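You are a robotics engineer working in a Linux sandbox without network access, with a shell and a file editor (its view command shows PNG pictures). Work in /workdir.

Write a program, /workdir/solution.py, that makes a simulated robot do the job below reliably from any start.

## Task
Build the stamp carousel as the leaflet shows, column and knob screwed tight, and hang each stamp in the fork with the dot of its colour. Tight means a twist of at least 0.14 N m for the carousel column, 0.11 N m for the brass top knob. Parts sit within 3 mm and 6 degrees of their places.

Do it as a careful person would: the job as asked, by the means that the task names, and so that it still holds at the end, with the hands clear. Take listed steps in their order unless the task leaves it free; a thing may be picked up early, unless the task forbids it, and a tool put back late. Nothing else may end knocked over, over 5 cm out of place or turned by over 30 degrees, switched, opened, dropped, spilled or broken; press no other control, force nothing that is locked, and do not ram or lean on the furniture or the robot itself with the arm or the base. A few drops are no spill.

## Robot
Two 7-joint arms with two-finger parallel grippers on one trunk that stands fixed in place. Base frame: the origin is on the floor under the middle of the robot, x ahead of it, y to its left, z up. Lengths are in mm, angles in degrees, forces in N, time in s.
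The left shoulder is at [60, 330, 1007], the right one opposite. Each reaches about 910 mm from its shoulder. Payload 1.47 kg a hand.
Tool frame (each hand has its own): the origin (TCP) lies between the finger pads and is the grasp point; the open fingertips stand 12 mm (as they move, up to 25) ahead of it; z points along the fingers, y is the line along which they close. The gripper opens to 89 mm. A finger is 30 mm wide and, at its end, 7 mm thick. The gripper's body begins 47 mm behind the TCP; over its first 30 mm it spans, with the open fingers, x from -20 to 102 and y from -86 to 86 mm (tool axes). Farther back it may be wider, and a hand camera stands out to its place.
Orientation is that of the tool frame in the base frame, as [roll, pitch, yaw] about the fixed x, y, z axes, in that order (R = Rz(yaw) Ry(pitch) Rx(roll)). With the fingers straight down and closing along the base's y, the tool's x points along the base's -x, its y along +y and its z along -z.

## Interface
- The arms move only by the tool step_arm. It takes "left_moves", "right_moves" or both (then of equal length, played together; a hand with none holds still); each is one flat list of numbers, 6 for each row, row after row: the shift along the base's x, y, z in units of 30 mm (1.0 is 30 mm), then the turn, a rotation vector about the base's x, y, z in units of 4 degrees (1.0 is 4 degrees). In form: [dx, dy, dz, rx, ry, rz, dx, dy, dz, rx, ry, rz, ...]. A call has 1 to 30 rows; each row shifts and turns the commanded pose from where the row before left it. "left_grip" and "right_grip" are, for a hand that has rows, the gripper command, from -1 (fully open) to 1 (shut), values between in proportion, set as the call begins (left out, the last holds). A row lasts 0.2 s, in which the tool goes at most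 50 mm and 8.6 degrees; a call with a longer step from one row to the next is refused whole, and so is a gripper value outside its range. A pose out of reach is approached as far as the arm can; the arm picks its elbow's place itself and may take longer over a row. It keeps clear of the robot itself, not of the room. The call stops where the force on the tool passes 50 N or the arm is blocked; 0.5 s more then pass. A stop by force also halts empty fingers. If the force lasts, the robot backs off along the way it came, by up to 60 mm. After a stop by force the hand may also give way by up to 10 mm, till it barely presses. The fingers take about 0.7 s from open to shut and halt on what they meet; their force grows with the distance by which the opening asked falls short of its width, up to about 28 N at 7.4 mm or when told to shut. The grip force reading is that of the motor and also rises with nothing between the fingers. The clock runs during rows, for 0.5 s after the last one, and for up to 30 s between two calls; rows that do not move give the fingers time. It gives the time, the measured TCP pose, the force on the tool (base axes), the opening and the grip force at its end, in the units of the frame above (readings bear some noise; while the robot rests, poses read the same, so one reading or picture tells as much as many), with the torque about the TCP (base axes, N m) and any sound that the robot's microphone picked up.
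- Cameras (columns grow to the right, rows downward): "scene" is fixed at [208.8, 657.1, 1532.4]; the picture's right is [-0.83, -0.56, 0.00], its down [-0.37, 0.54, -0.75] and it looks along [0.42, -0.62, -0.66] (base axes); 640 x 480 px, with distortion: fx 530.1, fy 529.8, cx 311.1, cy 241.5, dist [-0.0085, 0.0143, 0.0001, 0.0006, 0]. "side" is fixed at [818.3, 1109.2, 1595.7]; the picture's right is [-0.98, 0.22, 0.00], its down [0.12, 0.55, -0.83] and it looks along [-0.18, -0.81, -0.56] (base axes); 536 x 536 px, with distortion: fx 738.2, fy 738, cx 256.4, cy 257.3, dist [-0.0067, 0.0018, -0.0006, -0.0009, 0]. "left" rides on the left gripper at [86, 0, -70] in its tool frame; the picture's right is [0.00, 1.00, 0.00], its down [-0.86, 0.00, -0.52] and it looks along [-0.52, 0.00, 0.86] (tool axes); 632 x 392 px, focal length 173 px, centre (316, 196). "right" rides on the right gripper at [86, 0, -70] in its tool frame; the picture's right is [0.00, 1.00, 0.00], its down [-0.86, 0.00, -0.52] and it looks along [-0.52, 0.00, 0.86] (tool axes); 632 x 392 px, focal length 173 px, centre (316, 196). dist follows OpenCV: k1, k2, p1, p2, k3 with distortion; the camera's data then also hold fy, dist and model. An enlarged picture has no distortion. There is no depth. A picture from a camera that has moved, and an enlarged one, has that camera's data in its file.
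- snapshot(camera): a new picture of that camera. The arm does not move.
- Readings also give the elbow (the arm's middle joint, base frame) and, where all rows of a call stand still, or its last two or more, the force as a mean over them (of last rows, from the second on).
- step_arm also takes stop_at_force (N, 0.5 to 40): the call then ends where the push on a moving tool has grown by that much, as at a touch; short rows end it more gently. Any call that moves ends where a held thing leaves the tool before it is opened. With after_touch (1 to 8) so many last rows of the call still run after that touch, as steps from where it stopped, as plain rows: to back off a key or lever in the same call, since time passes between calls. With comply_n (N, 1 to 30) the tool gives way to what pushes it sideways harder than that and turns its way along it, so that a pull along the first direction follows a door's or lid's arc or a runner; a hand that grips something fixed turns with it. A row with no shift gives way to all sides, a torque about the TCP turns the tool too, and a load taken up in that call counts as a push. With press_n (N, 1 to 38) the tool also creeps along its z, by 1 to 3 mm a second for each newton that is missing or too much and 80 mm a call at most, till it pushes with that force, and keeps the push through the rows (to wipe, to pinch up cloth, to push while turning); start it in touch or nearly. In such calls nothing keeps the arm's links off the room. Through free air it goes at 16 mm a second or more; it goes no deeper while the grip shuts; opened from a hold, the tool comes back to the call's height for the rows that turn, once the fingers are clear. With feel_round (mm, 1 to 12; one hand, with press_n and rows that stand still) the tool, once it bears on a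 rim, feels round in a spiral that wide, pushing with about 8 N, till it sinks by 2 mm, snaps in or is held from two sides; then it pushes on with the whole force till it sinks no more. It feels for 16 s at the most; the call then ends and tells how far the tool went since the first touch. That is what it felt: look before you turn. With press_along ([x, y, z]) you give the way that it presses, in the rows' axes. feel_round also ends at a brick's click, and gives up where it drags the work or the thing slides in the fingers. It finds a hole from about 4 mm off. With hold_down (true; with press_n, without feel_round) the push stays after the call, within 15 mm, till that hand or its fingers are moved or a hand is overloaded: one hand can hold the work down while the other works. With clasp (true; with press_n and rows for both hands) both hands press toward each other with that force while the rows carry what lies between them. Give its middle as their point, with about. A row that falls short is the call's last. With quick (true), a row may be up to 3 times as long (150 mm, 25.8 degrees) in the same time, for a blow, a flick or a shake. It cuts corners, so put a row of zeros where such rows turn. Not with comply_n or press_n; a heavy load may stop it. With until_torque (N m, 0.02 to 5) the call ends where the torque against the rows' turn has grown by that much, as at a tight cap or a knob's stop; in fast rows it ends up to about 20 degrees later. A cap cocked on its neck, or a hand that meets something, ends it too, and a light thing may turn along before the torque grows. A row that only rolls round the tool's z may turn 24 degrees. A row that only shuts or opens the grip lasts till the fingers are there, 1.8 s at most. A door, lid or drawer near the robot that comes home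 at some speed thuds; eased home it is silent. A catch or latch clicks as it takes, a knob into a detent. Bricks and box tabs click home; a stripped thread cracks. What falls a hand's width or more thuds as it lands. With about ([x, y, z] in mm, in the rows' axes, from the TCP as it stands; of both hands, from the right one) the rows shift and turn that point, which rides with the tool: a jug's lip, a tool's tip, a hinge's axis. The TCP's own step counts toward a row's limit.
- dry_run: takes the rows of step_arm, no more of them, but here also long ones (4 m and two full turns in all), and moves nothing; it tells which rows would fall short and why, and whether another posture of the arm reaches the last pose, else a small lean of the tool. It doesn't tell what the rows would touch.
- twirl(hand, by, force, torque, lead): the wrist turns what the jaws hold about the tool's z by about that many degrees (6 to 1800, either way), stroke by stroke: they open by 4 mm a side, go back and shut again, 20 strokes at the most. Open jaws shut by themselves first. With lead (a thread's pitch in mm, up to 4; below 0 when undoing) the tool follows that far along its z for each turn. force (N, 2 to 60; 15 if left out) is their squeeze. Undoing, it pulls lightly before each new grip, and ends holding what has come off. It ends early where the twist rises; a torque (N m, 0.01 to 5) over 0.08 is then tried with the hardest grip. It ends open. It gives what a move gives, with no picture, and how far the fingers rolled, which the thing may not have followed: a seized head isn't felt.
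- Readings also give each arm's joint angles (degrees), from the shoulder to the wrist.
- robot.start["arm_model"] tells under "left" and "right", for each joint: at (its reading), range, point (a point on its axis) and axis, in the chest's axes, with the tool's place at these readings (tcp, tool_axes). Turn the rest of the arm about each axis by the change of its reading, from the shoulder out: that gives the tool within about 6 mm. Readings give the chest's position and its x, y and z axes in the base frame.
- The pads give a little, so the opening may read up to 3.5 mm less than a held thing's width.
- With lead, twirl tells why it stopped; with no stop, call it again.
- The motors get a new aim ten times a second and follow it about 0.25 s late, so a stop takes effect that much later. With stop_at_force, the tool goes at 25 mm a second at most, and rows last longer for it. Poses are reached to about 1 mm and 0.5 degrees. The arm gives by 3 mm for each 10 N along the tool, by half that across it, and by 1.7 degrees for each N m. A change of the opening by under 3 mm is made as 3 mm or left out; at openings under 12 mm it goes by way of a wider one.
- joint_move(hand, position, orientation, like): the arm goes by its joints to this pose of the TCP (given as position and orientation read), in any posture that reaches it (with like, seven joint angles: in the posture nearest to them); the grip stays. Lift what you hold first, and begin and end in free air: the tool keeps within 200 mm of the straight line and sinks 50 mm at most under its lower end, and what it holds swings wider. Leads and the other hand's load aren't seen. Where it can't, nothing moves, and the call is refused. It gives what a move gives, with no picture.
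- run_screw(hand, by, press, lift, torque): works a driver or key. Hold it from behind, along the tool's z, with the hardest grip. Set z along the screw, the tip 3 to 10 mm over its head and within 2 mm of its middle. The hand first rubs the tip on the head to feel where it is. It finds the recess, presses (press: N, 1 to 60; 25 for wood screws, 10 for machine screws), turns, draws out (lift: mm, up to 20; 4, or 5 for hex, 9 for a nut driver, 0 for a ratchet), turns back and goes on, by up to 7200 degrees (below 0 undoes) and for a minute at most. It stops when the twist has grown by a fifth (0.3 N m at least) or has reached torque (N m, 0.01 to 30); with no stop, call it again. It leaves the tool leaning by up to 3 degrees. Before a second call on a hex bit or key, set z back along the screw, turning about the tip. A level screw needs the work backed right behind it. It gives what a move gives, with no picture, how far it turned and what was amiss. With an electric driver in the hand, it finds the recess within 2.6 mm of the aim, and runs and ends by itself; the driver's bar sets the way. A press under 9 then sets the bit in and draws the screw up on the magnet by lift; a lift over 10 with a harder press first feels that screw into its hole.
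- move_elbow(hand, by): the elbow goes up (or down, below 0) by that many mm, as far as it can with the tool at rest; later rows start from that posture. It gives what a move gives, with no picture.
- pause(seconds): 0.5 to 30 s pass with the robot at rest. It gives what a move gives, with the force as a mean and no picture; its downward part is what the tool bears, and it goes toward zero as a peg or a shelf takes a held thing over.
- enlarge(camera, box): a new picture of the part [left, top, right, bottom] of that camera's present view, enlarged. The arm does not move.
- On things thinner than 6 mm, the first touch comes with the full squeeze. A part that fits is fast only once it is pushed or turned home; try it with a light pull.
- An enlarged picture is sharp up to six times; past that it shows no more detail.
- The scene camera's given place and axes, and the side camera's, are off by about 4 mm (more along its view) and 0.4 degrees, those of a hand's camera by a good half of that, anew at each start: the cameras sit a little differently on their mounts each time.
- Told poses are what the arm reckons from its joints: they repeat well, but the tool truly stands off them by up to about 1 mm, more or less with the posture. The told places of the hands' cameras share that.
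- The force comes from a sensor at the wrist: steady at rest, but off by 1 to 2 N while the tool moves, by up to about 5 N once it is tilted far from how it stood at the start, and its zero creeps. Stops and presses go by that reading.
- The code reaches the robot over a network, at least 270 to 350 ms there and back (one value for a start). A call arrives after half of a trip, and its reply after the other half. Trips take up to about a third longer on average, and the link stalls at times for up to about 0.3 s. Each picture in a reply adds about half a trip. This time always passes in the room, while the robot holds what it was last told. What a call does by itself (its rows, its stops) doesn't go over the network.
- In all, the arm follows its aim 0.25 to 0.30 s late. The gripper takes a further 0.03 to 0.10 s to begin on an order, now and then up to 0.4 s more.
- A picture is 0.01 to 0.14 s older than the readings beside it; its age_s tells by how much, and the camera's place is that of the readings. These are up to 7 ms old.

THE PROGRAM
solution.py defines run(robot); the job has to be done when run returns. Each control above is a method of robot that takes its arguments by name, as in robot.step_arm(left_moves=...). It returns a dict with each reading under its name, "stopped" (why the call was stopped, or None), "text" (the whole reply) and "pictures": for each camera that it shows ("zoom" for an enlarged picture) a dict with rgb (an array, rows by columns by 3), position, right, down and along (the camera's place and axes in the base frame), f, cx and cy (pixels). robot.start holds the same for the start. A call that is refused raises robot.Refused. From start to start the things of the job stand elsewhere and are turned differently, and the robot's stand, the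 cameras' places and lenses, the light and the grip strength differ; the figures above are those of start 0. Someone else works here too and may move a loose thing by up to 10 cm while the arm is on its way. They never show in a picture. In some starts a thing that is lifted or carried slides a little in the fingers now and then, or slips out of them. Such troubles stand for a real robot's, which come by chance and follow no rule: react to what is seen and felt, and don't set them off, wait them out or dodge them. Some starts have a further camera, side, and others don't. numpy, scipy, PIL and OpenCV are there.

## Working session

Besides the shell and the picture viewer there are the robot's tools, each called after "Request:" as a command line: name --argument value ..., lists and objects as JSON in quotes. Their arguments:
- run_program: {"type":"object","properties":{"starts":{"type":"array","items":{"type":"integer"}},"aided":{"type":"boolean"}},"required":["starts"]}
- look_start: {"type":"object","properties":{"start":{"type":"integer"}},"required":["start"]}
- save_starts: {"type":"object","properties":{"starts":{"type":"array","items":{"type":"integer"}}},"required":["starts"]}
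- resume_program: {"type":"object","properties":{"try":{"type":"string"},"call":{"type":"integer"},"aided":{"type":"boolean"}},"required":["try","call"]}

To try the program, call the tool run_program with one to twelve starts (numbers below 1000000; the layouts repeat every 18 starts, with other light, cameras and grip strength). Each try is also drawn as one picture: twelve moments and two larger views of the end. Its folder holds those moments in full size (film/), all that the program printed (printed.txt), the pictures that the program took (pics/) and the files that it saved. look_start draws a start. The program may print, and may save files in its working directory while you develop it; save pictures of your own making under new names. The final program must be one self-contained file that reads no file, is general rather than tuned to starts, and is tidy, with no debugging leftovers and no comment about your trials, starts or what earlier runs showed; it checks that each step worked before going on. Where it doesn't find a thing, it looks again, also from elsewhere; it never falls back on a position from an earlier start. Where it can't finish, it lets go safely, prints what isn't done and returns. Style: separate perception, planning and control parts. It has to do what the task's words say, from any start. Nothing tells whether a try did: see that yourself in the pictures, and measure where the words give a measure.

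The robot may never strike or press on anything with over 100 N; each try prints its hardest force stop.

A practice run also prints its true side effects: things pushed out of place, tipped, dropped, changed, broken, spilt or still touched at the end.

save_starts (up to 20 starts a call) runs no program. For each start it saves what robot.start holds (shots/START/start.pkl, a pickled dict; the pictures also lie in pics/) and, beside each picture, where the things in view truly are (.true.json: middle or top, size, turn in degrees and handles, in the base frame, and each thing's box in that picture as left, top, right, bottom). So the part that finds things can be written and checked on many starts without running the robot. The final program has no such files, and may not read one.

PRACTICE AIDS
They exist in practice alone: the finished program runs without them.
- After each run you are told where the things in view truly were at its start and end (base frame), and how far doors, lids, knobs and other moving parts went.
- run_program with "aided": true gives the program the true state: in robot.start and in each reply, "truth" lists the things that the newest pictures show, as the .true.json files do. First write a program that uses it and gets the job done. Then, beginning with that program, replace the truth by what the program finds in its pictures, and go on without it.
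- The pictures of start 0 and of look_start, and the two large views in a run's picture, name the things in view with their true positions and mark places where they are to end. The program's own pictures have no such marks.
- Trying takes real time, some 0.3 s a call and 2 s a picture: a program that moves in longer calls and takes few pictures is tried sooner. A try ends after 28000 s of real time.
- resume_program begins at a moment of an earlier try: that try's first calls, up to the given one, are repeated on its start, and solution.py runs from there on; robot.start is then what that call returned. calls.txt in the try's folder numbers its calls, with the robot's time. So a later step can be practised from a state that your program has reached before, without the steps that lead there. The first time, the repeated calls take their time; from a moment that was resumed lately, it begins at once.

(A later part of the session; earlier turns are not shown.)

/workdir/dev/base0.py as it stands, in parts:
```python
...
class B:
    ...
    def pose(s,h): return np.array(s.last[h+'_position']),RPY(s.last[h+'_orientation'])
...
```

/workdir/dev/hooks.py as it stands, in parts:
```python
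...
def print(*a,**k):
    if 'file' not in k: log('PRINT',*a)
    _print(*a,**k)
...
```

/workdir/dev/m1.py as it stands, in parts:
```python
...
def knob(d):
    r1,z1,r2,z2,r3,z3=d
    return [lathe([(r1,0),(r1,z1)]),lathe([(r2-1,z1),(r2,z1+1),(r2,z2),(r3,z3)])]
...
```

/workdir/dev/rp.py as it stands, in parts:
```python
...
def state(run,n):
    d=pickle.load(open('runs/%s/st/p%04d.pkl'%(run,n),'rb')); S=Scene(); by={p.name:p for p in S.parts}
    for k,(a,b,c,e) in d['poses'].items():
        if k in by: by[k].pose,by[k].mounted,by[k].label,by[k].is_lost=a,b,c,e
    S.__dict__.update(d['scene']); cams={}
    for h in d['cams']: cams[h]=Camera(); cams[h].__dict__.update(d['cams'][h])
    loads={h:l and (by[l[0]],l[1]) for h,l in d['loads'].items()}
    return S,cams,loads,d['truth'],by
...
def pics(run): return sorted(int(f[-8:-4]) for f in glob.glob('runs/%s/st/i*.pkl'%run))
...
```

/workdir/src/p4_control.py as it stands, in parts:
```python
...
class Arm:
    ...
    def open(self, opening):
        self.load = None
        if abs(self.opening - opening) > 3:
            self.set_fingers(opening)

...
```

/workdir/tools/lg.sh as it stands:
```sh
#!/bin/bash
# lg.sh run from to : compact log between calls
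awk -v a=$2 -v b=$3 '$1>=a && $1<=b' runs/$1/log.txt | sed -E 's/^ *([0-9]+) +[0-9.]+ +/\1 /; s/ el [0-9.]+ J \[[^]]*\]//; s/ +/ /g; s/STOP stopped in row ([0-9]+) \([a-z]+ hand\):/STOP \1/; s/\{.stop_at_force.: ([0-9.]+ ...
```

```bash
cd /workdir && tools/lg.sh 015_start8 125 160 150 | grep -v " \. " | head -40; python3 - <<'EOF'
exec(open('dev/rp.py').read())
n=pics('015_start8')[-1]; S,c,l,T,by=state('015_start8',n); print(S.leaflet.pose.round(2), S.table_span, S.knob.place)
EOF
```

```text
125 infingers 0.81 before ERR [ 1.14 -0.04 0.18] yaw -8.3 tilt 0
125 load wheel d [-0. 0. 0.39] rot [ 0. -0.02 -7.95] end [-0. 0. 0.39] w 24.1 ERR [ 0.77 -0.37 -0.09] yaw -0.3 tilt 0
125 < pick True 
125 < fetch [524.6 92.8 930. ] 135.0/0.0 
125 > thread_on wheel [524.6 92.8 930. ] 135.0/0.0 0.00
127 infingers 0.80 before ERR [ 0.6 -0.3 -0.42] yaw -0.2 tilt 0
127 load wheel d [-0. 0. 0.02] rot [-0. 0. 0.02] end [-0. 0. 0.02] w 24.1 ERR [ 0.27 -0.16 -0.01] yaw -0.1 tilt 0
127 > poke [523.6 97.5 961.5 7. 0.1] 43.00 27.00
129 < poke [523.4 97.2 994.3] 
129 > poke [524.2 92.7 961.3 7. 0.1] 35.50 18.50
131 < poke [524.3 93.1 979.9] 
134 === STEP 4 call 134
134 > fasten knob
134 > mount knob 6.00
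134 > fetch knob 
134 > measure_carousel [524.4 92.8 982.5 -30. 0. ]
138 near wheel 0.95 d [0.01 0.04 0. ] ERR [ 0.45 -0.12 0.5 ] yaw -0.1 tilt 0
138 > pick knob T(left to [-30. 0.] lean 0 [524. 93. 952.])True 
141 seen knob 0.80 [714.9 274.3 800. ] -0.0/0.0 ERR [ 0.89 -0.71 0.3 ] yaw 0.0 tilt 0
141 > grip knob [-0. -0. 30.5] 90.0/180.0
147 PRINT Trouble: the grip on the knob failed
147 > recover
148 > fasten knob
148 > mount knob 6.00
148 > fetch knob 
148 > find knob
148 > look_round knob 130
153 seen knob 0.87 [787.6 258.4 800. ] -0.0/0.0 ERR [ 0.63 -0.56 0.3 ] yaw 0.0 tilt 0
153 seen knob 0.41 [783.1 245.9 814. ] 64.1/90.0 ERR [ 1.9 -1.18 1. ] yaw 0.0 tilt 0
153 seen knob 0.58 [802.6 245.5 807.4] 136.5/68.2 ERR [ 6.64 -5.04 -0.63] yaw 0.0 tilt 0
153 seen knob 0.91 [790.5 257.8 826.6] -0.0/180.0 ERR [ 3.52 -1.19 0.3 ] yaw 0.0 tilt 0
153 < look_round True 
153 > make_room knob
153 < make_room False 
153 PRINT Trouble: no grasp can bring the knob to its place
153 > recover
154 > fasten knob
154 > mount knob 6.00
154 > fetch knob 
154 > make_room knob
[[  0.87  -0.     0.5  727.98]
 [  0.     1.     0.    17.63]
 [ -0.5    0.     0.87 804.  ]
 [  0.     0.     0.     1.  ]] (array([ 486.13, -258.6 ,  800.  ]), array([713.88, 286.68, 800.  ])) [714.89 274.29 800.  ]
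```

```bash
cd /workdir; ls; wc -l src/*; cp -r src src_v3; cat tools/build.sh; cat src/p1*
```

```text
__pycache__
dev
pics
runs
shots
solution.py
src
src_v1
src_v2
start0
tools
view
   334 src/p1_models.py
   467 src/p2_perception.py
   488 src/p3_planning.py
   164 src/p4_control.py
   579 src/p5_job.py
  2032 total
#!/bin/bash
# build.sh final | dev [STOP] [RESUME tuple]
cd /workdir
cat src/p*.py > solution.py
if [ "$1" = dev ]; then printf '\n_STOP=%s\n_RESUME=%s\n_FAULT=%s\n' "${2:-None}" "${3:-None}" "${4:-None}" >> solution.py; cat dev/hooks.py >> solution.py; fi
python3 -m py_compile solution.py && echo built
"""Builds the stamp carousel: column on foot, wheel on column, knob on top, six stamps in their forks.

Lengths are in mm and angles in degrees. The file has five parts: models, perception, planning,
control and the job. A hand's pose is q = (x, y, z, azimuth, tilt): the tool's x points toward the
azimuth, the fingers lean that way by the tilt, and the line along which they close stays level.
"""
import itertools
from functools import lru_cache, partial

import cv2
import numpy as np
from scipy.optimize import least_squares, linear_sum_assignment
from scipy.spatial.transform import Rotation

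# ======================================================================================
# Models: frames, solids, the parts and the hand
# ======================================================================================

TABLE = 800.0
WORK_AREA = (330.0, 940.0, -620.0, 620.0)
SHOULDERS = {"left": np.array([60.0, 330.0, 1007.0]), "right": np.array([60.0, -330.0, 1007.0])}
COLOURS = ("red", "yellow", "green", "blue", "purple", "black")

COLUMN_SEAT, WHEEL_SEAT, KNOB_SEAT = 24.0, 130.0, 152.0    # heights over the foot's underside
PLATE = 3.0                                                # thickness of the wheel
DOT_RING, FORK_RING = 32.0, 56.6                           # radii on the wheel
STAMP_HANG = 54.0                                          # height of a stamp's head underside
LEAFLET_LEAN = 30.0
FINGERTIP = 25.5                                           # ahead of the TCP, fingers near shut
UP, UPRIGHT = np.array([0.0, 0.0, 1.0]), np.eye(4)


class Trouble(Exception):
    """A step did not work out; it may be tried again."""


def wrap(angle):
    return (np.asarray(angle) + 180.0) % 360.0 - 180.0


def unit(vectors):
    return vectors / (np.linalg.norm(vectors, axis=-1, keepdims=True) + 1e-9)


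def dot(a, b):
    return (a * b).sum(-1, keepdims=True)


def heading(angle):
    return np.array([np.cos(np.radians(angle)), np.sin(np.radians(angle)), 0.0])


def frame(place=(0, 0, 0), yaw=0.0, pitch=0.0, roll=0.0):
    result = np.eye(4)
    result[:3, :3] = Rotation.from_euler("xyz", [roll, pitch, yaw], degrees=True).as_matrix()
    result[:3, 3] = place
    return result


def nudge(step):
    """The frame for a shift (three numbers) and a rotation vector (three more)."""
    result = np.eye(4)
    result[:3, :3] = Rotation.from_rotvec(step[3:6], degrees=True).as_matrix()
    result[:3, 3] = step[:3]
    return result


def inverse(pose):
    return np.linalg.inv(pose)


def carry(pose, points):
    """Points moved by a frame, or by each of a stack of frames."""
    shift = pose[..., None, :3, 3] if pose.ndim > 2 else pose[:3, 3]
    return np.asarray(points, float) @ np.swapaxes(pose[..., :3, :3], -1, -2) + shift


def on_table(point):
    return np.r_[point[:2], TABLE]


def yaw_of(pose):
    return float(np.degrees(np.arctan2(-pose[0, 1], pose[1, 1])))


def lean_of(pose):
    return float(np.degrees(np.arccos(np.clip(pose[2, 2], -1, 1))))


def tool_frame(q):
    q = np.asarray(q, float)
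    ca, sa = np.cos(np.radians(q[..., 3])), np.sin(np.radians(q[..., 3]))
    ct, st = np.cos(np.radians(q[..., 4])), np.sin(np.radians(q[..., 4]))
    zero = np.zeros_like(ca)
    rows = [[ct * ca, sa, st * ca, q[..., 0]], [ct * sa, -ca, st * sa, q[..., 1]],
            [st, zero, -ct, q[..., 2]], [zero, zero, zero, zero + 1]]
    return np.stack([np.stack(row, -1) for row in rows], -2)


def tool_pose(tool):
    azimuth = np.degrees(np.arctan2(tool[0, 1], -tool[1, 1]))
    return np.r_[tool[:3, 3], azimuth, np.degrees(np.arctan2(tool[2, 0], -tool[2, 2]))]


def shifted(q, shift):
    return np.asarray(q, float) + np.r_[shift, 0.0, 0.0]


def raised(q, height):
    return shifted(q, (0.0, 0.0, height))


class Solid:
    """A convex piece: its corners give the outline, a box or cylinder round it the distance."""

    def __init__(self, corners, is_round):
        self.corners, self.is_round = np.asarray(corners, float), is_round
        low, high = self.corners.min(0), self.corners.max(0)
        self.middle, self.half = (low + high) / 2, (high - low) / 2

    def distance(self, points):
        gap = np.abs(points - self.middle)
        if self.is_round:
            gap = np.stack([np.hypot(gap[..., 0], gap[..., 1]), gap[..., 2]], -1) - self.half[1:]
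        else:
            gap = gap - self.half
        return np.linalg.norm(np.maximum(gap, 0), axis=-1) + np.minimum(gap.max(-1), 0)

    def skin(self, step):
        """Points spread over the surface, about a step apart."""
        axes = [np.linspace(-h, h, int(np.ceil(2 * h / step)) + 1) for h in self.half]
        points = np.stack(np.meshgrid(*axes), -1).reshape(-1, 3)
        points = points[(np.abs(points) > self.half - 1e-6).any(1)]
        if self.is_round:
            radius = np.maximum(np.hypot(points[:, 0], points[:, 1]), 1e-6)
            points[:, :2] *= np.minimum(1, self.half[0] / radius)[:, None]
        return points + self.middle


def turned(*profile, at=(0, 0, 0)):
    """A solid of revolution through these (radius, height) points."""
    count = 4 * int(4 * np.sqrt(max(r for r, _ in profile)))
    angles = np.linspace(0, 2 * np.pi, count, endpoint=False)
    rings = [np.c_[r * np.cos(angles), r * np.sin(angles), np.full(count, z)] for r, z in profile]
    return Solid(np.concatenate(rings) + at, True)


def block(xs, ys, zs):
    return Solid(list(itertools.product(xs, ys, zs)), False)


class Part:
    """A thing of the job: its shape, how it is gripped, and where it is believed to be."""

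    def __init__(self, name, paint, solids, grip_height=0.0, lowest_tip=0.0, width=0.0, yaws=(0,)):
        self.name, self.paint, self.solids = name, paint, solids
        self.grip_height, self.lowest_tip, self.width = grip_height, lowest_tip, width
        self.corners = np.concatenate([solid.corners for solid in solids])
        self.skin = np.concatenate([solid.skin(11.0) for solid in solids])
        self.height, self.radius = self.corners[:, 2].max(), np.hypot(*self.corners[:, :2].T).max()
        self.spine = np.linspace(0, self.height, 4)[:, None] * UP
        self.yaws = yaws            # the turns about its axis at which it looks different
        self.marks = solids         # what is measured for an exact pose
        self.faces = []             # flat tops whose rims show within the outline
        self.cores = [solids[0].middle, grip_height * UP]       # points at which its paint shows
        self.bulk = solids          # what the hand keeps clear of
        self.slices = solids        # what hides other things
        self.falls = []             # the ways it can lie on the table
        self.balance = grip_height  # where along its axis it is taken when it lies
        self.least_clarity = 0.5    # at which it counts as seen
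        self.pose = None
        self.mounted = False
        self.is_lost = False        # the pose is only where to look first
        self.label = 0.0            # stamps: evidence that the label is on the -y face of the pose

    @property
    def place(self):
        return self.pose[:3, 3]

    @property
    def spot(self):
        """Where the part is on the table, or over it."""
        return on_table(carry(self.pose, self.balance * UP))

    @property
    def is_fallen(self):
        return lean_of(self.pose) > 30

    @property
    def is_upside_down(self):
        return lean_of(self.pose) > 150

    def lying(self, tilt, turn=0.0):
        """The part turned about its axis, tipped over toward x, and laid on the level z = 0."""
        pose = frame(pitch=tilt) @ frame(-self.balance * UP, turn)
        return frame(-carry(pose, self.corners)[:, 2].min() * UP) @ pose

    def stance(self):
        """Which of its ways of resting on the table the part is in."""
        return min([UPRIGHT, *self.falls], key=lambda stance: abs(lean_of(stance) - lean_of(self.pose)))

    def sinkage(self, width):
        """How far the part has slid down, at least, if the fingers hold it where it is only this wide."""
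        radii, heights = np.hypot(*self.corners[:, :2].T), self.corners[:, 2]
        return heights[(heights > self.grip_height) & (radii < width / 2 + 2)].min(initial=self.height) - self.lowest_tip

    def mismatch(self, pose):
        """How far the part is from this pose, at whichever end that is more."""
        ends = [(0, 0, 0), (0, 0, self.height), (40 * (len(self.yaws) > 1), 0, 0)]
        return np.linalg.norm(carry(pose, ends) - carry(self.pose, ends), axis=1).max()


def make_stamp(colour):
    solids = [block((-19.8, 19.8), (-10.3, 10.3), (3, 17)), turned((8.3, 17), (8.3, 20), (4.75, 32)),
              turned((4.75, 32), (4.75, 54)), turned((10.9, 54), (12, 65.7), (7.7, 74))]
    stamp = Part(colour + " stamp", colour, solids, 65.7, 56.5, 24.0, range(0, 180, 15))
    stamp.faces, stamp.least_clarity = [turned((7.7, 74))], 0.4
    stamp.falls = [stamp.lying(88.4, 90), stamp.lying(99.1)]
    return stamp


def make_wheel():
    wheel = Part("wheel", "any", [turned((75, 0), (75, PLATE)), turned((13, PLATE), (13, 21))],
                 13.0, 5.0, 26.0, range(0, 60, 6))
    wheel.marks = [turned((6.05, PLATE), at=DOT_RING * heading(60 * k)) for k in range(6)]
    wheel.faces = [turned((13, 21)), turned((5.25, 21))]
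    return wheel


def make_foot():
    solids = [turned((63.65, 0), (63.65, 9), (61.7, 11), (13, 19)), turned((13, 19), (13, 24)),
              turned((4, 24), (4, 38))]
    foot = Part("foot", "black", solids, 22.0, 19.0, 26.0)
    foot.marks, foot.cores = solids[:1], [(45, 0, 3), (-45, 0, 3)]
    return foot


def make_column():
    solids = [turned((11, 0), (11, 106)), turned((5, 106), (5, 128)), turned((3, 128), (3, 139))]
    column = Part("column", "steel", solids, 93.0, 80.0, 22.0)
    column.faces, column.least_clarity, column.balance = [turned((11, 106))], 0.55, 66.0
    column.falls = [column.lying(90)]
    return column


def make_knob():
    solids = [turned((8, 0), (8, 15)), turned((14, 15), (14, 25), (12.3, 26.6))]
    knob = Part("knob", "brass", solids, 20.0, 5.0, 28.0)
    knob.falls = [knob.lying(90), knob.lying(68.2), knob.lying(180)]
    return knob


def make_leaflet():
    """Its frame stands at the middle of the lower edge, with z up the leaning sheet."""
    sheet = block((0, 5), np.linspace(-210, 210, 9), np.linspace(0, 300, 9))
    leaflet = Part("leaflet", "grey", [sheet])
    leaflet.cores = [(0, 0, 6)]
    leaflet.bulk = [block((-4, 150), (-214, 214), (-4, 304))]
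    leaflet.slices = [block((0, 5), np.linspace(-210, 210, 9), (z, z + 15)) for z in range(0, 300, 15)]
    return leaflet


CAMERA_MOUNT = np.array([[0, -0.8559, -0.5172, 86], [1, 0, 0, 0], [0, -0.5172, 0.8559, -70], [0, 0, 0, 1]])
PICTURE = (632, 392)
FOCAL = 173.3


@lru_cache(maxsize=None)
def finger_solids(opening):
    """Fingers, linkage and palm in the tool frame, at an opening in whole mm."""
    tip = np.interp(opening, (22, 40, 60, 89), (FINGERTIP, 24.5, 21.5, 13))
    solids = [block((-20, 20), (-52, 52), (-80, -47))]
    for side in (-1, 1):
        inner = side * opening / 2
        solids += [block((-14, 14), (inner, inner + side * 7), (tip - 16, tip)),
                   block((-15, 15), (inner, inner + side * 13), (tip - 40, tip - 16)),
                   block((-16, 16), (inner, inner + side * 22), (tip - 58, tip - 40)),
                   block((-16, 16), (inner, inner + side * 42), (-80, tip - 58))]
    return solids


@lru_cache(maxsize=None)
def hand_skin(opening):
    """Points on the whole hand in the tool frame: fingers, body, camera with its stalk, wrist."""
    bulk = [block((-29, 29), (-52, 52), (-110, -80)), block((-38, 38), (-52, 52), (-150, -110)),
            block((66, 106), (-24, 24), (-92, -47)), block((38, 80), (-10, 10), (-135, -85)),
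            block((-64, -38), (-22, 22), (-155, -100)), turned((50, -290), (50, -150))]
    return np.concatenate([solid.skin(12.0) for solid in finger_solids(opening)]
                          + [solid.skin(20.0) for solid in bulk])


class Scene:
    """All that is believed about the things on the table."""

    def __init__(self):
        self.leaflet, self.foot, self.column = make_leaflet(), make_foot(), make_column()
        self.wheel, self.knob = make_wheel(), make_knob()
        self.stamps = [make_stamp(colour) for colour in COLOURS]
        self.parts = [self.leaflet, self.foot, self.wheel, *self.stamps, self.knob, self.column]
        self.forks = {}         # colour: direction of its fork in the wheel's frame
        self.dot_misfits = np.zeros((6, len(COLOURS)))      # of each dot with each colour, summed
        self.table_span = None  # the corners of a rectangle that is known to be table
        self.is_surveyed = False

    def floor(self):
        """The height below which the hand may not go: over everything, while nothing is known."""
        return TABLE - 3 if self.is_surveyed else TABLE + self.column.height

    def wall(self):
        return 700.0 if self.leaflet.pose is None else self.leaflet.place[0] + 180

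    def is_open(self, spots):
        """For each spot on the table: whether it is not under or behind the leaflet."""
        if self.leaflet.pose is None:
            return np.ones(len(spots), bool)
        local = carry(inverse(frame(self.leaflet.place, yaw_of(self.leaflet.pose))), spots)
        return (local[:, 0] < 0) | (np.abs(local[:, 1]) > 210)

    def tallest_loose(self, load):
        loose = [part for part in self.parts[1:] if not part.mounted and not (load and part is load[0])]
        return TABLE + max(part.height for part in loose)

    def placed(self, without=()):
        return [part for part in self.parts if part.pose is not None and part not in without]

    def seat(self, part):
        """Where a part belongs on the carousel."""
        if part in self.stamps:
            fork = self.forks[part.paint]
            spot = FORK_RING * heading(fork) + (0, 0, PLATE - STAMP_HANG)
            return self.wheel.pose @ frame(spot, fork + 90)
        height = {self.column: COLUMN_SEAT, self.wheel: WHEEL_SEAT, self.knob: KNOB_SEAT}[part]
        return frame(self.foot.place + (0, 0, height))
```

```bash
cd /workdir; cat src/p2*
```

```text
# ======================================================================================
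# Perception: the parts' outlines are matched with the hand cameras' pictures
# ======================================================================================

# Log(red / green), log(blue / green) and log brightness, each as a difference from the table's.
PAINTS = {"red": (1.59, 0.03, -1.0), "yellow": (0.2, -1.96, -0.6), "green": (-1.03, -0.84, -1.0),
          "blue": (-0.42, 1.18, -0.8), "purple": (0.52, 1.16, -0.65), "black": (-0.05, 0.1, -1.2),
          "brass": (0.32, -1.02, -0.7)}


def ramp(value, zero, one):
    return np.clip((value - zero) / (one - zero), 0, 1)


def sample(image, pixels):
    """The image's values at these (column, row) positions."""
    flat = pixels.reshape(-1, 2).astype(np.float32)
    count = len(flat)
    grid = np.concatenate([flat, np.zeros((1024 - count % 1024, 2), np.float32)]).reshape(-1, 1024, 2)
    values = cv2.remap(image, grid, None, cv2.INTER_LINEAR, borderMode=cv2.BORDER_REPLICATE)
    return values.reshape(-1, *image.shape[2:])[:count].reshape(pixels.shape[:-1] + image.shape[2:])


class Camera:
    """What is learnt about a hand camera: its error on the mount, and the table's colour in it."""

    def __init__(self):
        self.error = np.eye(4)
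        self.table_tint = np.zeros(3, np.float32)


class View:
    """The geometry of what a hand camera sees from one pose."""

    def __init__(self, camera, tool, opening, load=None):
        self.camera, self.tool, self.opening, self.load = camera, tool, int(round(opening)), load
        self.size, self.focal, self.centre = PICTURE, FOCAL, np.array(PICTURE) / 2

    @property
    def eye(self):
        return self.tool @ CAMERA_MOUNT @ self.camera.error

    def project(self, points):
        local = carry(inverse(self.eye), points)
        return local[..., :2] / np.maximum(local[..., 2:], 1.0) * self.focal + self.centre - 0.5

    def scale(self, points):
        """Pixels for each mm at these points."""
        return self.focal / np.maximum(carry(inverse(self.eye), points)[..., 2], 20.0)

    def cover(self, scene, subject):
        """For each pixel, the height below which the subject may be hidden by something else."""
        shapes = [(np.inf, carry(self.tool, solid.corners)) for solid in finger_solids(self.opening)]
        if self.load and self.load[0] is not subject:
            part, grasp = self.load
            shapes += [(np.inf, carry(self.tool @ grasp, solid.corners)) for solid in part.solids]
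        for part in scene.placed(without=[subject]):
            corners = [carry(part.pose, solid.corners) for solid in part.slices]
            shapes += [(points[:, 2].max(), points) for points in corners]
        heights = np.zeros(self.size[::-1], np.float32)
        for top, points in sorted(shapes, key=lambda shape: shape[0]):
            points = points[carry(inverse(self.eye), points)[:, 2] > 10]
            if len(points) > 2:
                hull = cv2.convexHull(self.project(points).round().astype(np.int32))
                cv2.fillConvexPoly(heights, hull, float(min(top, 5000.0)))
        rim = 2 * int(1 + self.focal / FOCAL) + 1
        heights = cv2.dilate(heights, np.ones((rim, rim), np.uint8))
        heights[:3], heights[-3:], heights[:, :3], heights[:, -3:] = (5000.0,) * 4
        return heights

    def shows(self, cover, points):
        return sample(cover, self.project(points)) < points[..., 2] + 2.0


class Picture(View):
    """A view with its image."""

    def __init__(self, camera, data, opening, load=None):
        left, _, right = np.linalg.svd(np.array([data["right"], data["down"], data["along"]], float).T)
        eye = np.eye(4)
        eye[:3, :3], eye[:3, 3] = left @ right, data["position"]
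        super().__init__(camera, eye @ inverse(CAMERA_MOUNT), opening, load)
        self.size, self.focal = data["rgb"].shape[1::-1], data["f"]
        self.centre = np.array([data["cx"], data["cy"]], float)
        self.image = cv2.GaussianBlur(data["rgb"].astype(np.float32), (0, 0), 0.9)
        logs = np.log(self.image + 6)
        self.tints = np.dstack([logs[..., 0] - logs[..., 1], logs[..., 2] - logs[..., 1], logs.mean(2)])
        self.likenesses, self.fields = {}, {}

    def edges(self, blur):
        """For each pixel: the doubled direction across its edge, from 0 long (grain) to 1 (a clear edge)."""
        if blur not in self.fields:
            logs = cv2.GaussianBlur(np.log(self.image + 6), (0, 0), 0.7 * blur - 0.6)
            dx, dy = blur * cv2.Sobel(logs, -1, 1, 0), blur * cv2.Sobel(logs, -1, 0, 1)
            xx, yy, xy = [cv2.GaussianBlur((a * b).sum(2), (0, 0), blur) for a, b in ((dx, dx), (dy, dy), (dx, dy))]
            field = np.dstack([xx - yy, 2 * xy])
            size = np.linalg.norm(field, axis=2) + 1e-9
            grain = np.sqrt(np.median(xx + yy)) + 0.005
            self.fields[blur] = (field * (ramp(np.sqrt(size) / grain, 0.7, 3.0) / size)[..., None]).astype(np.float32)
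        return self.fields[blur]

    def likeness(self, paint):
        """How well each pixel agrees with a paint, from 0 to 1."""
        if paint not in self.likenesses:
            red, blue, light = np.moveaxis(self.tints - self.camera.table_tint, 2, 0)
            chroma = np.hypot(red, blue)
            if paint == "black":
                like = ramp(light, -0.45, -0.85) * ramp(chroma, 0.5, 0.3)
            elif paint == "grey":
                like = ramp(blue, 0.03, 0.08) * ramp(chroma, 0.4, 0.25) * ramp(light, -0.9, -0.6)
            elif paint == "steel":
                like = ramp(chroma, 0.35, 0.2) * ramp(light, -1.3, -0.9)
            elif paint == "any":
                like = np.ones_like(red)
            else:
                tint = PAINTS[paint]
                off = np.abs(wrap(np.degrees(np.arctan2(blue, red) - np.arctan2(tint[1], tint[0]))))
                spread = 6 if paint in ("yellow", "brass") else 12
                like = ramp(off, 2 * spread, spread) * ramp(chroma / np.hypot(*tint[:2]), 0.2, 0.45)
            self.likenesses[paint] = like.astype(np.float32)
        return self.likenesses[paint]


def learn_table_tint(pictures):
    """The table fills most of the middle of the work area, so the median there is its colour."""
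    grid = np.stack(np.meshgrid(np.arange(520, 700, 6), np.arange(-300, 400, 6), TABLE), -1).reshape(-1, 3)
    tints = []
    for picture in pictures:
        pixels = picture.project(grid)
        tints.append(sample(picture.tints, pixels[((pixels > 0) & (pixels < picture.size)).all(1)]))
    pictures[0].camera.table_tint = np.median(np.concatenate(tints), 0)


def outline(view, solids, pose, spacing):
    """Points of the part along its outline (own frame), and the outward normals in the picture."""
    eye = inverse(view.eye) @ pose
    corners = [solid.corners[carry(eye, solid.corners)[:, 2] > 20] for solid in solids]
    rings = []
    for points in corners:
        if len(points) > 2:
            pixels = view.project(carry(pose, points))
            order = cv2.convexHull(pixels.astype(np.float32), returnPoints=False).ravel()
            along = np.roll(pixels[order], -1, 0) - pixels[order]
            length = np.linalg.norm(along, axis=1) + 1e-9
            rings.append((points[order], pixels[order], np.c_[along[:, 1], -along[:, 0]] / length[:, None], length))
    found, normals = [np.zeros((0, 3))], [np.zeros((0, 2))]
    for points, _, normal, length in rings:
        length = length / view.scale(carry(pose, points)).mean()
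        walked = np.r_[0, np.cumsum(length)]
        stops = np.arange(spacing / 2, min(walked[-1], 4000), spacing)
        side = np.searchsorted(walked, stops) - 1
        share = ((stops - walked[side]) / length[side])[:, None]
        rim = points[side] * (1 - share) + np.roll(points, -1, 0)[side] * share
        pixels, free = view.project(carry(pose, rim)), np.ones(len(rim), bool)
        for other, their_pixels, their_normal, _ in rings:
            if other is not points and len(rim):
                free &= (pixels @ their_normal.T - (their_pixels * their_normal).sum(1)).max(1) > 1
        found.append(rim[free])
        normals.append(normal[side][free])
    return np.concatenate(found), np.concatenate(normals)


class Look:
    """Some pictures, prepared for finding and measuring one part in them."""

    def __init__(self, scene, part, pictures):
        self.scene, self.part, self.pictures = scene, part, pictures
        self.covers = [picture.cover(scene, part) for picture in pictures]

    def __iter__(self):
        return zip(self.pictures, self.covers)

    def share(self, total, seen, traced):
        """The mean merit of the points seen, less where only a sliver of those traced is in sight."""
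        return total / (np.maximum(seen, traced / max(len(self.pictures), 2)) + 10)

    def match(self, pose, shifts, slack):
        """For the pose moved by each shift: the share of its outline near an edge of its paint."""
        part, paint = self.part, self.part.paint
        total, count, traced = np.zeros(len(shifts)), np.zeros(len(shifts)), 0
        for picture, cover in self:
            rim, normals = outline(picture, part.solids, pose, 3.0 + part.radius / 12)
            if not len(rim):
                continue
            points = carry(pose, rim) + shifts[:, None]
            pixels = picture.project(points)
            step = np.maximum(slack * picture.scale(carry(pose, rim)), 1.5)[:, None] * normals
            inner, outer = sample(picture.image, pixels - step), sample(picture.image, pixels + step)
            contrast = np.linalg.norm(inner - outer, axis=-1) / np.exp(picture.camera.table_tint[2])
            like = picture.likeness(paint)
            edge = ramp(contrast, 0.04, 0.2) * sample(like, pixels - step)
            if paint != "steel":
                edge *= 1 - 0.8 * sample(like, pixels + step)
            seen = sample(cover, pixels) < points[..., 2] + 2.0
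            total, count, traced = total + (edge * seen).sum(1), count + seen.sum(1), traced + len(rim)
        return self.share(total, count, traced)

    def traces(self, picture, pose):
        """The lines by which the part is measured: points (own frame), normals, and the paint within."""
        part = self.part
        is_hung = part.mounted and part in self.scene.stamps
        groups = [(part.solids[-1:] if is_hung else part.marks, part.paint)]
        if carry(inverse(pose), picture.eye[:3, 3])[2] > part.height:
            groups += [([face], part.paint if part in self.scene.stamps else "any") for face in part.faces]
        return [(*outline(picture, solids, pose, 1.5 + part.radius / 60), paint) for solids, paint in groups]

    def clarity(self, pose, shifts=np.zeros((1, 3))):
        """For the pose moved by each shift: the share of its lines that lie right on sharp edges."""
        total, count, traced = np.zeros(len(shifts)), np.zeros(len(shifts)), 0
        for picture, cover in self:
            blur = int(np.clip(picture.scale(carry(pose, (0, 0, self.part.height / 2))) / 2.2 + 0.5, 1, 3))
            for rim, normals, paint in self.traces(picture, pose):
                if len(rim):
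                    points = carry(pose, rim) + shifts[:, None]
                    pixels = picture.project(points)
                    doubled = np.c_[normals[:, 0] ** 2 - normals[:, 1] ** 2, 2 * normals[:, 0] * normals[:, 1]]
                    edge = ramp((sample(picture.edges(blur), pixels) * doubled).sum(-1), 0.3, 0.9)
                    edge *= 0.2 + 0.8 * sample(picture.likeness(paint), pixels - 2.5 * blur * normals)
                    seen = sample(cover, pixels) < points[..., 2] + 2.0
                    total, count, traced = total + (edge * seen).sum(1), count + seen.sum(1), traced + len(rim)
        return self.share(total, count, traced)

    def painted(self, points, paints):
        """For each paint and point: in what share of the pictures that show the point it has that paint."""
        total, count = np.zeros((len(paints), *points.shape[:-1])), np.zeros(points.shape[:-1])
        for picture, cover in self:
            pixels = picture.project(points)
            seen = sample(cover, pixels) < points[..., 2] + 2.0
            total += [seen * sample(picture.likeness(paint), pixels) for paint in paints]
            count += seen
        return total / np.maximum(count, 1)

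    def colouring(self, pose, shifts):
        """For the pose moved by each shift: how much of the part's paint, or the wheel's dots, is there."""
        if self.part is self.scene.wheel:
            ring = [DOT_RING * heading(angle) + PLATE * UP for angle in range(0, 360, 12)]
            return self.painted(carry(pose, ring) + shifts[:, None], COLOURS[:-1]).max(2).mean(0)
        return self.painted(carry(pose, self.part.cores) + shifts[:, None], [self.part.paint])[0].max(1)

    def search(self, stances, area, step):
        """Likely (score, pose) pairs, the best first, for the part in these stances anywhere in the area."""
        found, cell = [], 90.0
        offsets = np.arange(-cell / 2, cell / 2, step)
        shifts = np.stack(np.meshgrid(offsets, offsets, 0.0), -1).reshape(-1, 3)
        for x in np.arange(area[0], area[1], cell) + cell / 2:
            for y in np.arange(area[2], area[3], cell) + cell / 2:
                within = shifts[(shifts[:, 0] + x <= area[1]) & (shifts[:, 1] + y <= area[3])]
                within = within[self.scene.is_open(within + (x, y, TABLE))]
                for stance in stances if len(within) else ():
                    pose = frame((x, y, 0)) @ stance
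                    scores = self.colouring(pose, within)
                    likely, scores = within[scores > 0.4], scores[scores > 0.4]
                    if len(likely):
                        if self.part is not self.scene.wheel:
                            scores = self.match(pose, likely, max(2.0, 0.75 * step))
                        found.append((scores.max(), frame(likely[scores.argmax()]) @ pose))
        return sorted(found, key=lambda option: -option[0])

    def best_turn(self, pose, yaws, shifts, rate=None):
        """The best (score, pose) among these turns about the upright and these shifts."""
        middle, options = carry(pose, self.part.height / 2 * UP), []
        for yaw in yaws:
            turn = frame(middle, yaw) @ frame(-middle) @ pose
            scores = (rate or self.clarity)(turn, shifts)
            options.append((scores.max(), frame(shifts[scores.argmax()]) @ turn))
        return max(options, key=lambda option: option[0])

    def fit(self, pose, doubt, basis=None, reach=2.0):
        """Pull the lines onto the edges. Doubt: how far each of the six motions of the basis may go."""
        basis = frame(pose[:3, 3]) if basis is None else basis
        free, motion = np.flatnonzero(doubt), np.zeros(6)

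        def moved(by):
            return basis @ nudge(by) @ inverse(basis) @ pose

        def across(picture, rim, normals, by):
            return (picture.project(carry(moved(by), rim)) * normals).sum(1)

        for span in np.geomspace(reach, 0.8, 6):
            slopes, misses, weights = [np.zeros((0, len(free)))], [[]], [[]]
            for picture, cover in self:
                for rim, normals, paint in self.traces(picture, moved(motion)):
                    seen = picture.shows(cover, carry(moved(motion), rim))
                    if seen.sum() < 5:
                        continue
                    rim, normals = rim[seen], normals[seen]
                    points = carry(moved(motion), rim)
                    scale = picture.scale(points)
                    miss, weight = nearest_edges(picture, paint, picture.project(points), normals, span * scale)
                    now = across(picture, rim, normals, motion)
                    slope = [across(picture, rim, normals, motion + 0.01 * np.eye(6)[k]) - now for k in free]
                    slopes.append(np.array(slope).T / 0.01 / scale[:, None])
                    misses.append(miss / scale)
                    weights.append(weight)
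            slope, miss, weight = np.concatenate(slopes), np.concatenate(misses), np.concatenate(weights)
            change, prior = np.zeros(len(free)), 1 / np.array(doubt, float)[free] ** 2
            for _ in range(6):
                trust = weight / (1 + ((miss - slope @ change) / (span / 4)) ** 2) / 0.5 ** 2
                change = np.linalg.solve(slope.T @ (slope * trust[:, None]) + np.diag(prior),
                                         slope.T @ (trust * miss) - prior * motion[free])
            motion[free] += change
        return moved(motion)


def nearest_edges(picture, paint, pixels, normals, spans):
    """Along each normal: how many pixels off the likeliest edge lies, and a weight for it."""
    spans = np.maximum(spans, 2.0)
    ticks = np.linspace(-1.5, 1.5, 37)
    line = pixels[:, None] + (spans[:, None] * ticks)[..., None] * normals[:, None]
    aside = 1.5 * np.c_[-normals[:, 1], normals[:, 0]][:, None]
    profile = sum(sample(picture.image, line + k * aside) for k in (-1, 0, 1)) / 3
    jump = np.linalg.norm(profile[:, 6:] - profile[:, :-6], axis=2) / np.exp(picture.camera.table_tint[2])
    like = sample(picture.likeness(paint), line - 1.5 * normals[:, None])[:, :-6]
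    ticks = ticks[3:-3]
    peaks = (jump[:, 1:-1] >= jump[:, :-2]) & (jump[:, 1:-1] >= jump[:, 2:])
    merit = (np.sqrt(jump) * (0.15 + like) * np.exp(-ticks ** 2))[:, 1:-1] * peaks
    best, rows = merit.argmax(1) + 1, np.arange(len(pixels))
    before, peak, after = jump[rows, best - 1], jump[rows, best], jump[rows, best + 1]
    between = np.clip(0.5 * (before - after) / np.minimum(before - 2 * peak + after, -1e-9), -1, 1)
    weight = ramp(peak, 0.01, 0.1) * (0.15 + 0.85 * like[rows, best]) * peaks.any(1)
    return (ticks[best] + between * (ticks[1] - ticks[0])) * spans, weight


def around(place, radius):
    return place[0] - radius, place[0] + radius, place[1] - radius, place[1] + radius


def grid(radius, step):
    ticks = np.arange(-radius, radius + step / 2, step)
    return np.stack(np.meshgrid(ticks, ticks, 0.0), -1).reshape(-1, 3)


def find_leaflet(scene, pictures):
    look = Look(scene, scene.leaflet, pictures)
    stances = [frame((0, 0, TABLE + 4), yaw, LEAFLET_LEAN) for yaw in (-6, -3, 0, 3, 6)]
    found = look.search(stances, (600, 950, -400, 400), 10.0)
    if not found or found[0][0] < 0.3:
        return None
    _, pose = look.best_turn(found[0][1], np.arange(-3, 3.1, 0.75), grid(12.5, 2.5), partial(look.match, slack=3.0))
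    return look.fit(pose, (5, 5, 0, 0, 0, 2), reach=4.0)


def find_foot_roughly(scene, pictures):
    """The foot's pose in pictures of cameras that are not calibrated yet."""
    found = Look(scene, scene.foot, pictures).search([frame(TABLE * UP)], WORK_AREA, 6.0)
    return found[0][1] if found and found[0][0] > 0.3 else None


def calibrate_camera(scene, pictures):
    """Fit the camera's error and the foot's place to views of the foot. Returns whether they agree."""
    camera, looks = pictures[0].camera, [Look(scene, scene.foot, [picture]) for picture in pictures]
    guess = np.r_[np.zeros(6), scene.foot.place[:2]]

    def misses(guess, spots, depth_weight):
        eyes = [picture.tool @ CAMERA_MOUNT @ nudge(guess[:6]) for picture in pictures]
        miss = np.array([carry(inverse(eye), (*guess[6:], TABLE)) for eye in eyes]) - spots
        return miss - (1 - depth_weight) * unit(spots) * dot(miss, unit(spots))

    def strain(guess, *measured):
        return np.r_[misses(guess, *measured).ravel() / 0.2, guess[:6] / (3, 3, 4, 0.3, 0.3, 0.3)]

    # How far off the foot is shows in its size, but only once its rim is followed all round.
    for radius, depth_weight in ((12, 0.0), (4, 0.0), (0, 0.3), (0, 0.3)):
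        poses = [look.best_turn(frame((*guess[6:], TABLE)), (0,), grid(radius, 1.0))[1] for look in looks]
        poses = [look.fit(pose, (3, 3, 10 * depth_weight, 0, 0, 0)) for look, pose in zip(looks, poses)]
        clarity = min(look.clarity(pose)[0] for look, pose in zip(looks, poses))
        spots = np.array([carry(inverse(picture.eye), pose[:3, 3]) for picture, pose in zip(pictures, poses)])
        guess = least_squares(strain, guess, args=(spots, depth_weight), loss="soft_l1", f_scale=3).x
        camera.error = nudge(guess[:6])
    if clarity < 0.4 or np.linalg.norm(misses(guess, spots, depth_weight), axis=1).max() > 3:
        camera.error = np.eye(4)
        return False
    scene.foot.pose = frame((*guess[6:], TABLE))
    return True


def find_resting(scene, part, pictures, area, stance):
    """The (score, pose) of a part that rests on the table in this stance, turned any way."""
    look = Look(scene, part, pictures)
    if 30 < lean_of(stance) < 150:
        rough_yaws, fine_yaws = range(0, 360, 15), range(-12, 13, 3)
    else:
        rough_yaws, fine_yaws = range(0, 180, 45) if part in scene.stamps else (0,), part.yaws
    step = 3.0 if part.radius < 50 and len(rough_yaws) < 10 else 4.5
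    found = look.search([frame(TABLE * UP, yaw) @ stance for yaw in rough_yaws], area, step)
    if not found:
        return 0.0, None
    count, shifts = (12, grid(24 if len(fine_yaws) == 1 else 10, 1.0)) if part is scene.column else (2, grid(6, 1.0))
    options = [look.best_turn(pose, fine_yaws, shifts) for _, pose in found[:count]]
    pose = look.fit(max(options, key=lambda option: option[0])[1], (3, 3, 0, 0, 0, 8 * (len(fine_yaws) > 1)))
    return look.clarity(pose)[0], pose


def find_near(scene, part, pictures, pose, radius, yaws=(0,)):
    """The (score, pose) of a part that may have shifted or turned a little on its level."""
    look = Look(scene, part, pictures)
    pose = look.fit(look.best_turn(pose, yaws, grid(radius, 1.0))[1], (3, 3, 0, 0, 0, 3 * (len(yaws) > 1)))
    return look.clarity(pose)[0], pose


def has_gone(scene, part, picture):
    """Whether the part's place is in plain view and shows nothing of it."""
    look = Look(scene, part, [picture])
    if picture.shows(look.covers[0], carry(part.pose, part.skin)).mean() < 0.8 or picture.scale(part.place) < 0.6:
        return False
    has_paint = part is not scene.column and look.colouring(part.pose, grid(3, 3)).max() > 0.3
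    return not has_paint and look.clarity(part.pose, grid(4, 1)).max() < 0.3


def find_in_fingers(scene, picture):
    """The (score, grasp) of the held part. It mostly has only spun or sunk; more takes clear evidence."""
    part, grasp = picture.load
    look, before = Look(scene, part, [picture]), picture.tool @ grasp
    grip = carry(before, part.grip_height * UP)
    upright, pivot = frame(grip, yaw_of(picture.tool)), picture.tool @ frame(carry(grasp, part.grip_height * UP))
    can_spin = len(part.yaws) > 1 and lean_of(before) < 30

    def rate(pose, shifts):
        change = np.linalg.norm(carry(pose, part.corners[::5]) + shifts[:, None] - carry(before, part.corners[::5]), axis=2)
        return look.clarity(pose, shifts) - 0.05 * ramp(change.max(1), 1.5, 4) - 0.003 * change.max(1)

    def shifts_of(xs, ys, zs):
        return np.stack(np.meshgrid(xs, ys, zs), -1).reshape(-1, 3) @ upright[:3, :3].T

    spins = range(-18, 19, 2) if can_spin else (0,)
    score, pose = look.best_turn(before, spins, shifts_of(0, (-0.5, 0, 0.5), np.arange(-22, 2, 0.5)), rate)
    swings = [pivot @ frame(pitch=swing) @ inverse(pivot) @ pose for swing in np.arange(-20, 21, 2)]
    shifts = shifts_of(np.arange(-6, 7), (-1, 0, 1), np.arange(-8, 9))
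    swung_score, swung = max((look.best_turn(each, (0,), shifts, rate) for each in swings), key=lambda option: option[0])
    if swung_score > max(1.4 * score, 0.4):
        pose = look.fit(swung, (0.7, 0.3, 0.7, 0.3, 1.0, 3.0 * can_spin), pivot)
        return look.clarity(pose)[0], inverse(picture.tool) @ pose
    pose = look.fit(pose, (0, 0.5, 1.0, 0.5, 0.5, 2.0 * can_spin), upright)
    sunk, spun = (carry(pose, part.grip_height * UP) - grip) * UP, yaw_of(pose @ inverse(before)) * can_spin
    return look.clarity(pose)[0], inverse(picture.tool) @ frame(grip + sunk, spun) @ frame(-grip) @ before


def label_evidence(scene, stamp, pictures, pose):
    """Above zero if the label is on the -y face of a stamp at this pose, below zero if on the other."""
    evidence = 0.0
    for picture, cover in Look(scene, stamp, pictures):
        for side in (-1, 1):
            face = carry(pose, [(x, 10.3 * side, z) for x in np.linspace(-14, 14, 9) for z in (7, 10, 13)])
            sight = picture.eye[:3, 3] - face.mean(0)
            facing = side * pose[:3, 1] @ sight / np.linalg.norm(sight)
            seen = picture.shows(cover, face)
            painted = sample(picture.likeness(stamp.paint), picture.project(face))
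            evidence += side * ramp(facing, 0.25, 0.5) * np.mean(seen * (2 * painted - 1.2))
    return float(evidence)


def read_dots(scene, pictures, pose):
    """The wheel's pose, turned by sixths so that its dots agree with those seen before; notes their colours."""
    misfits, paints = np.zeros((6, len(COLOURS))), np.array([PAINTS[colour] for colour in COLOURS])
    for picture, cover in Look(scene, scene.wheel, pictures):
        for k in range(6):
            spot = carry(pose, DOT_RING * heading(60 * k) + grid(2, 2) + (0, 0, PLATE))
            if picture.shows(cover, spot).all():
                tint = np.median(sample(picture.tints, picture.project(spot)), 0) - picture.camera.table_tint
                misfit = np.linalg.norm((tint - paints) * (1, 1, 0.4), axis=1)
                misfits[k] += np.minimum(misfit, 1.5) * min(picture.scale(spot[0]), 2.0)
    sums = [scene.dot_misfits + np.roll(misfits, -k, 0) for k in range(6)]
    sixths = int(np.argmin([total[linear_sum_assignment(total)].sum() + 0.01 * k for k, total in enumerate(sums)]))
    scene.dot_misfits = sums[sixths]
    scene.forks = {COLOURS[colour]: 60.0 * k for k, colour in zip(*linear_sum_assignment(sums[sixths]))}
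    return pose @ frame(yaw=60 * sixths)
```

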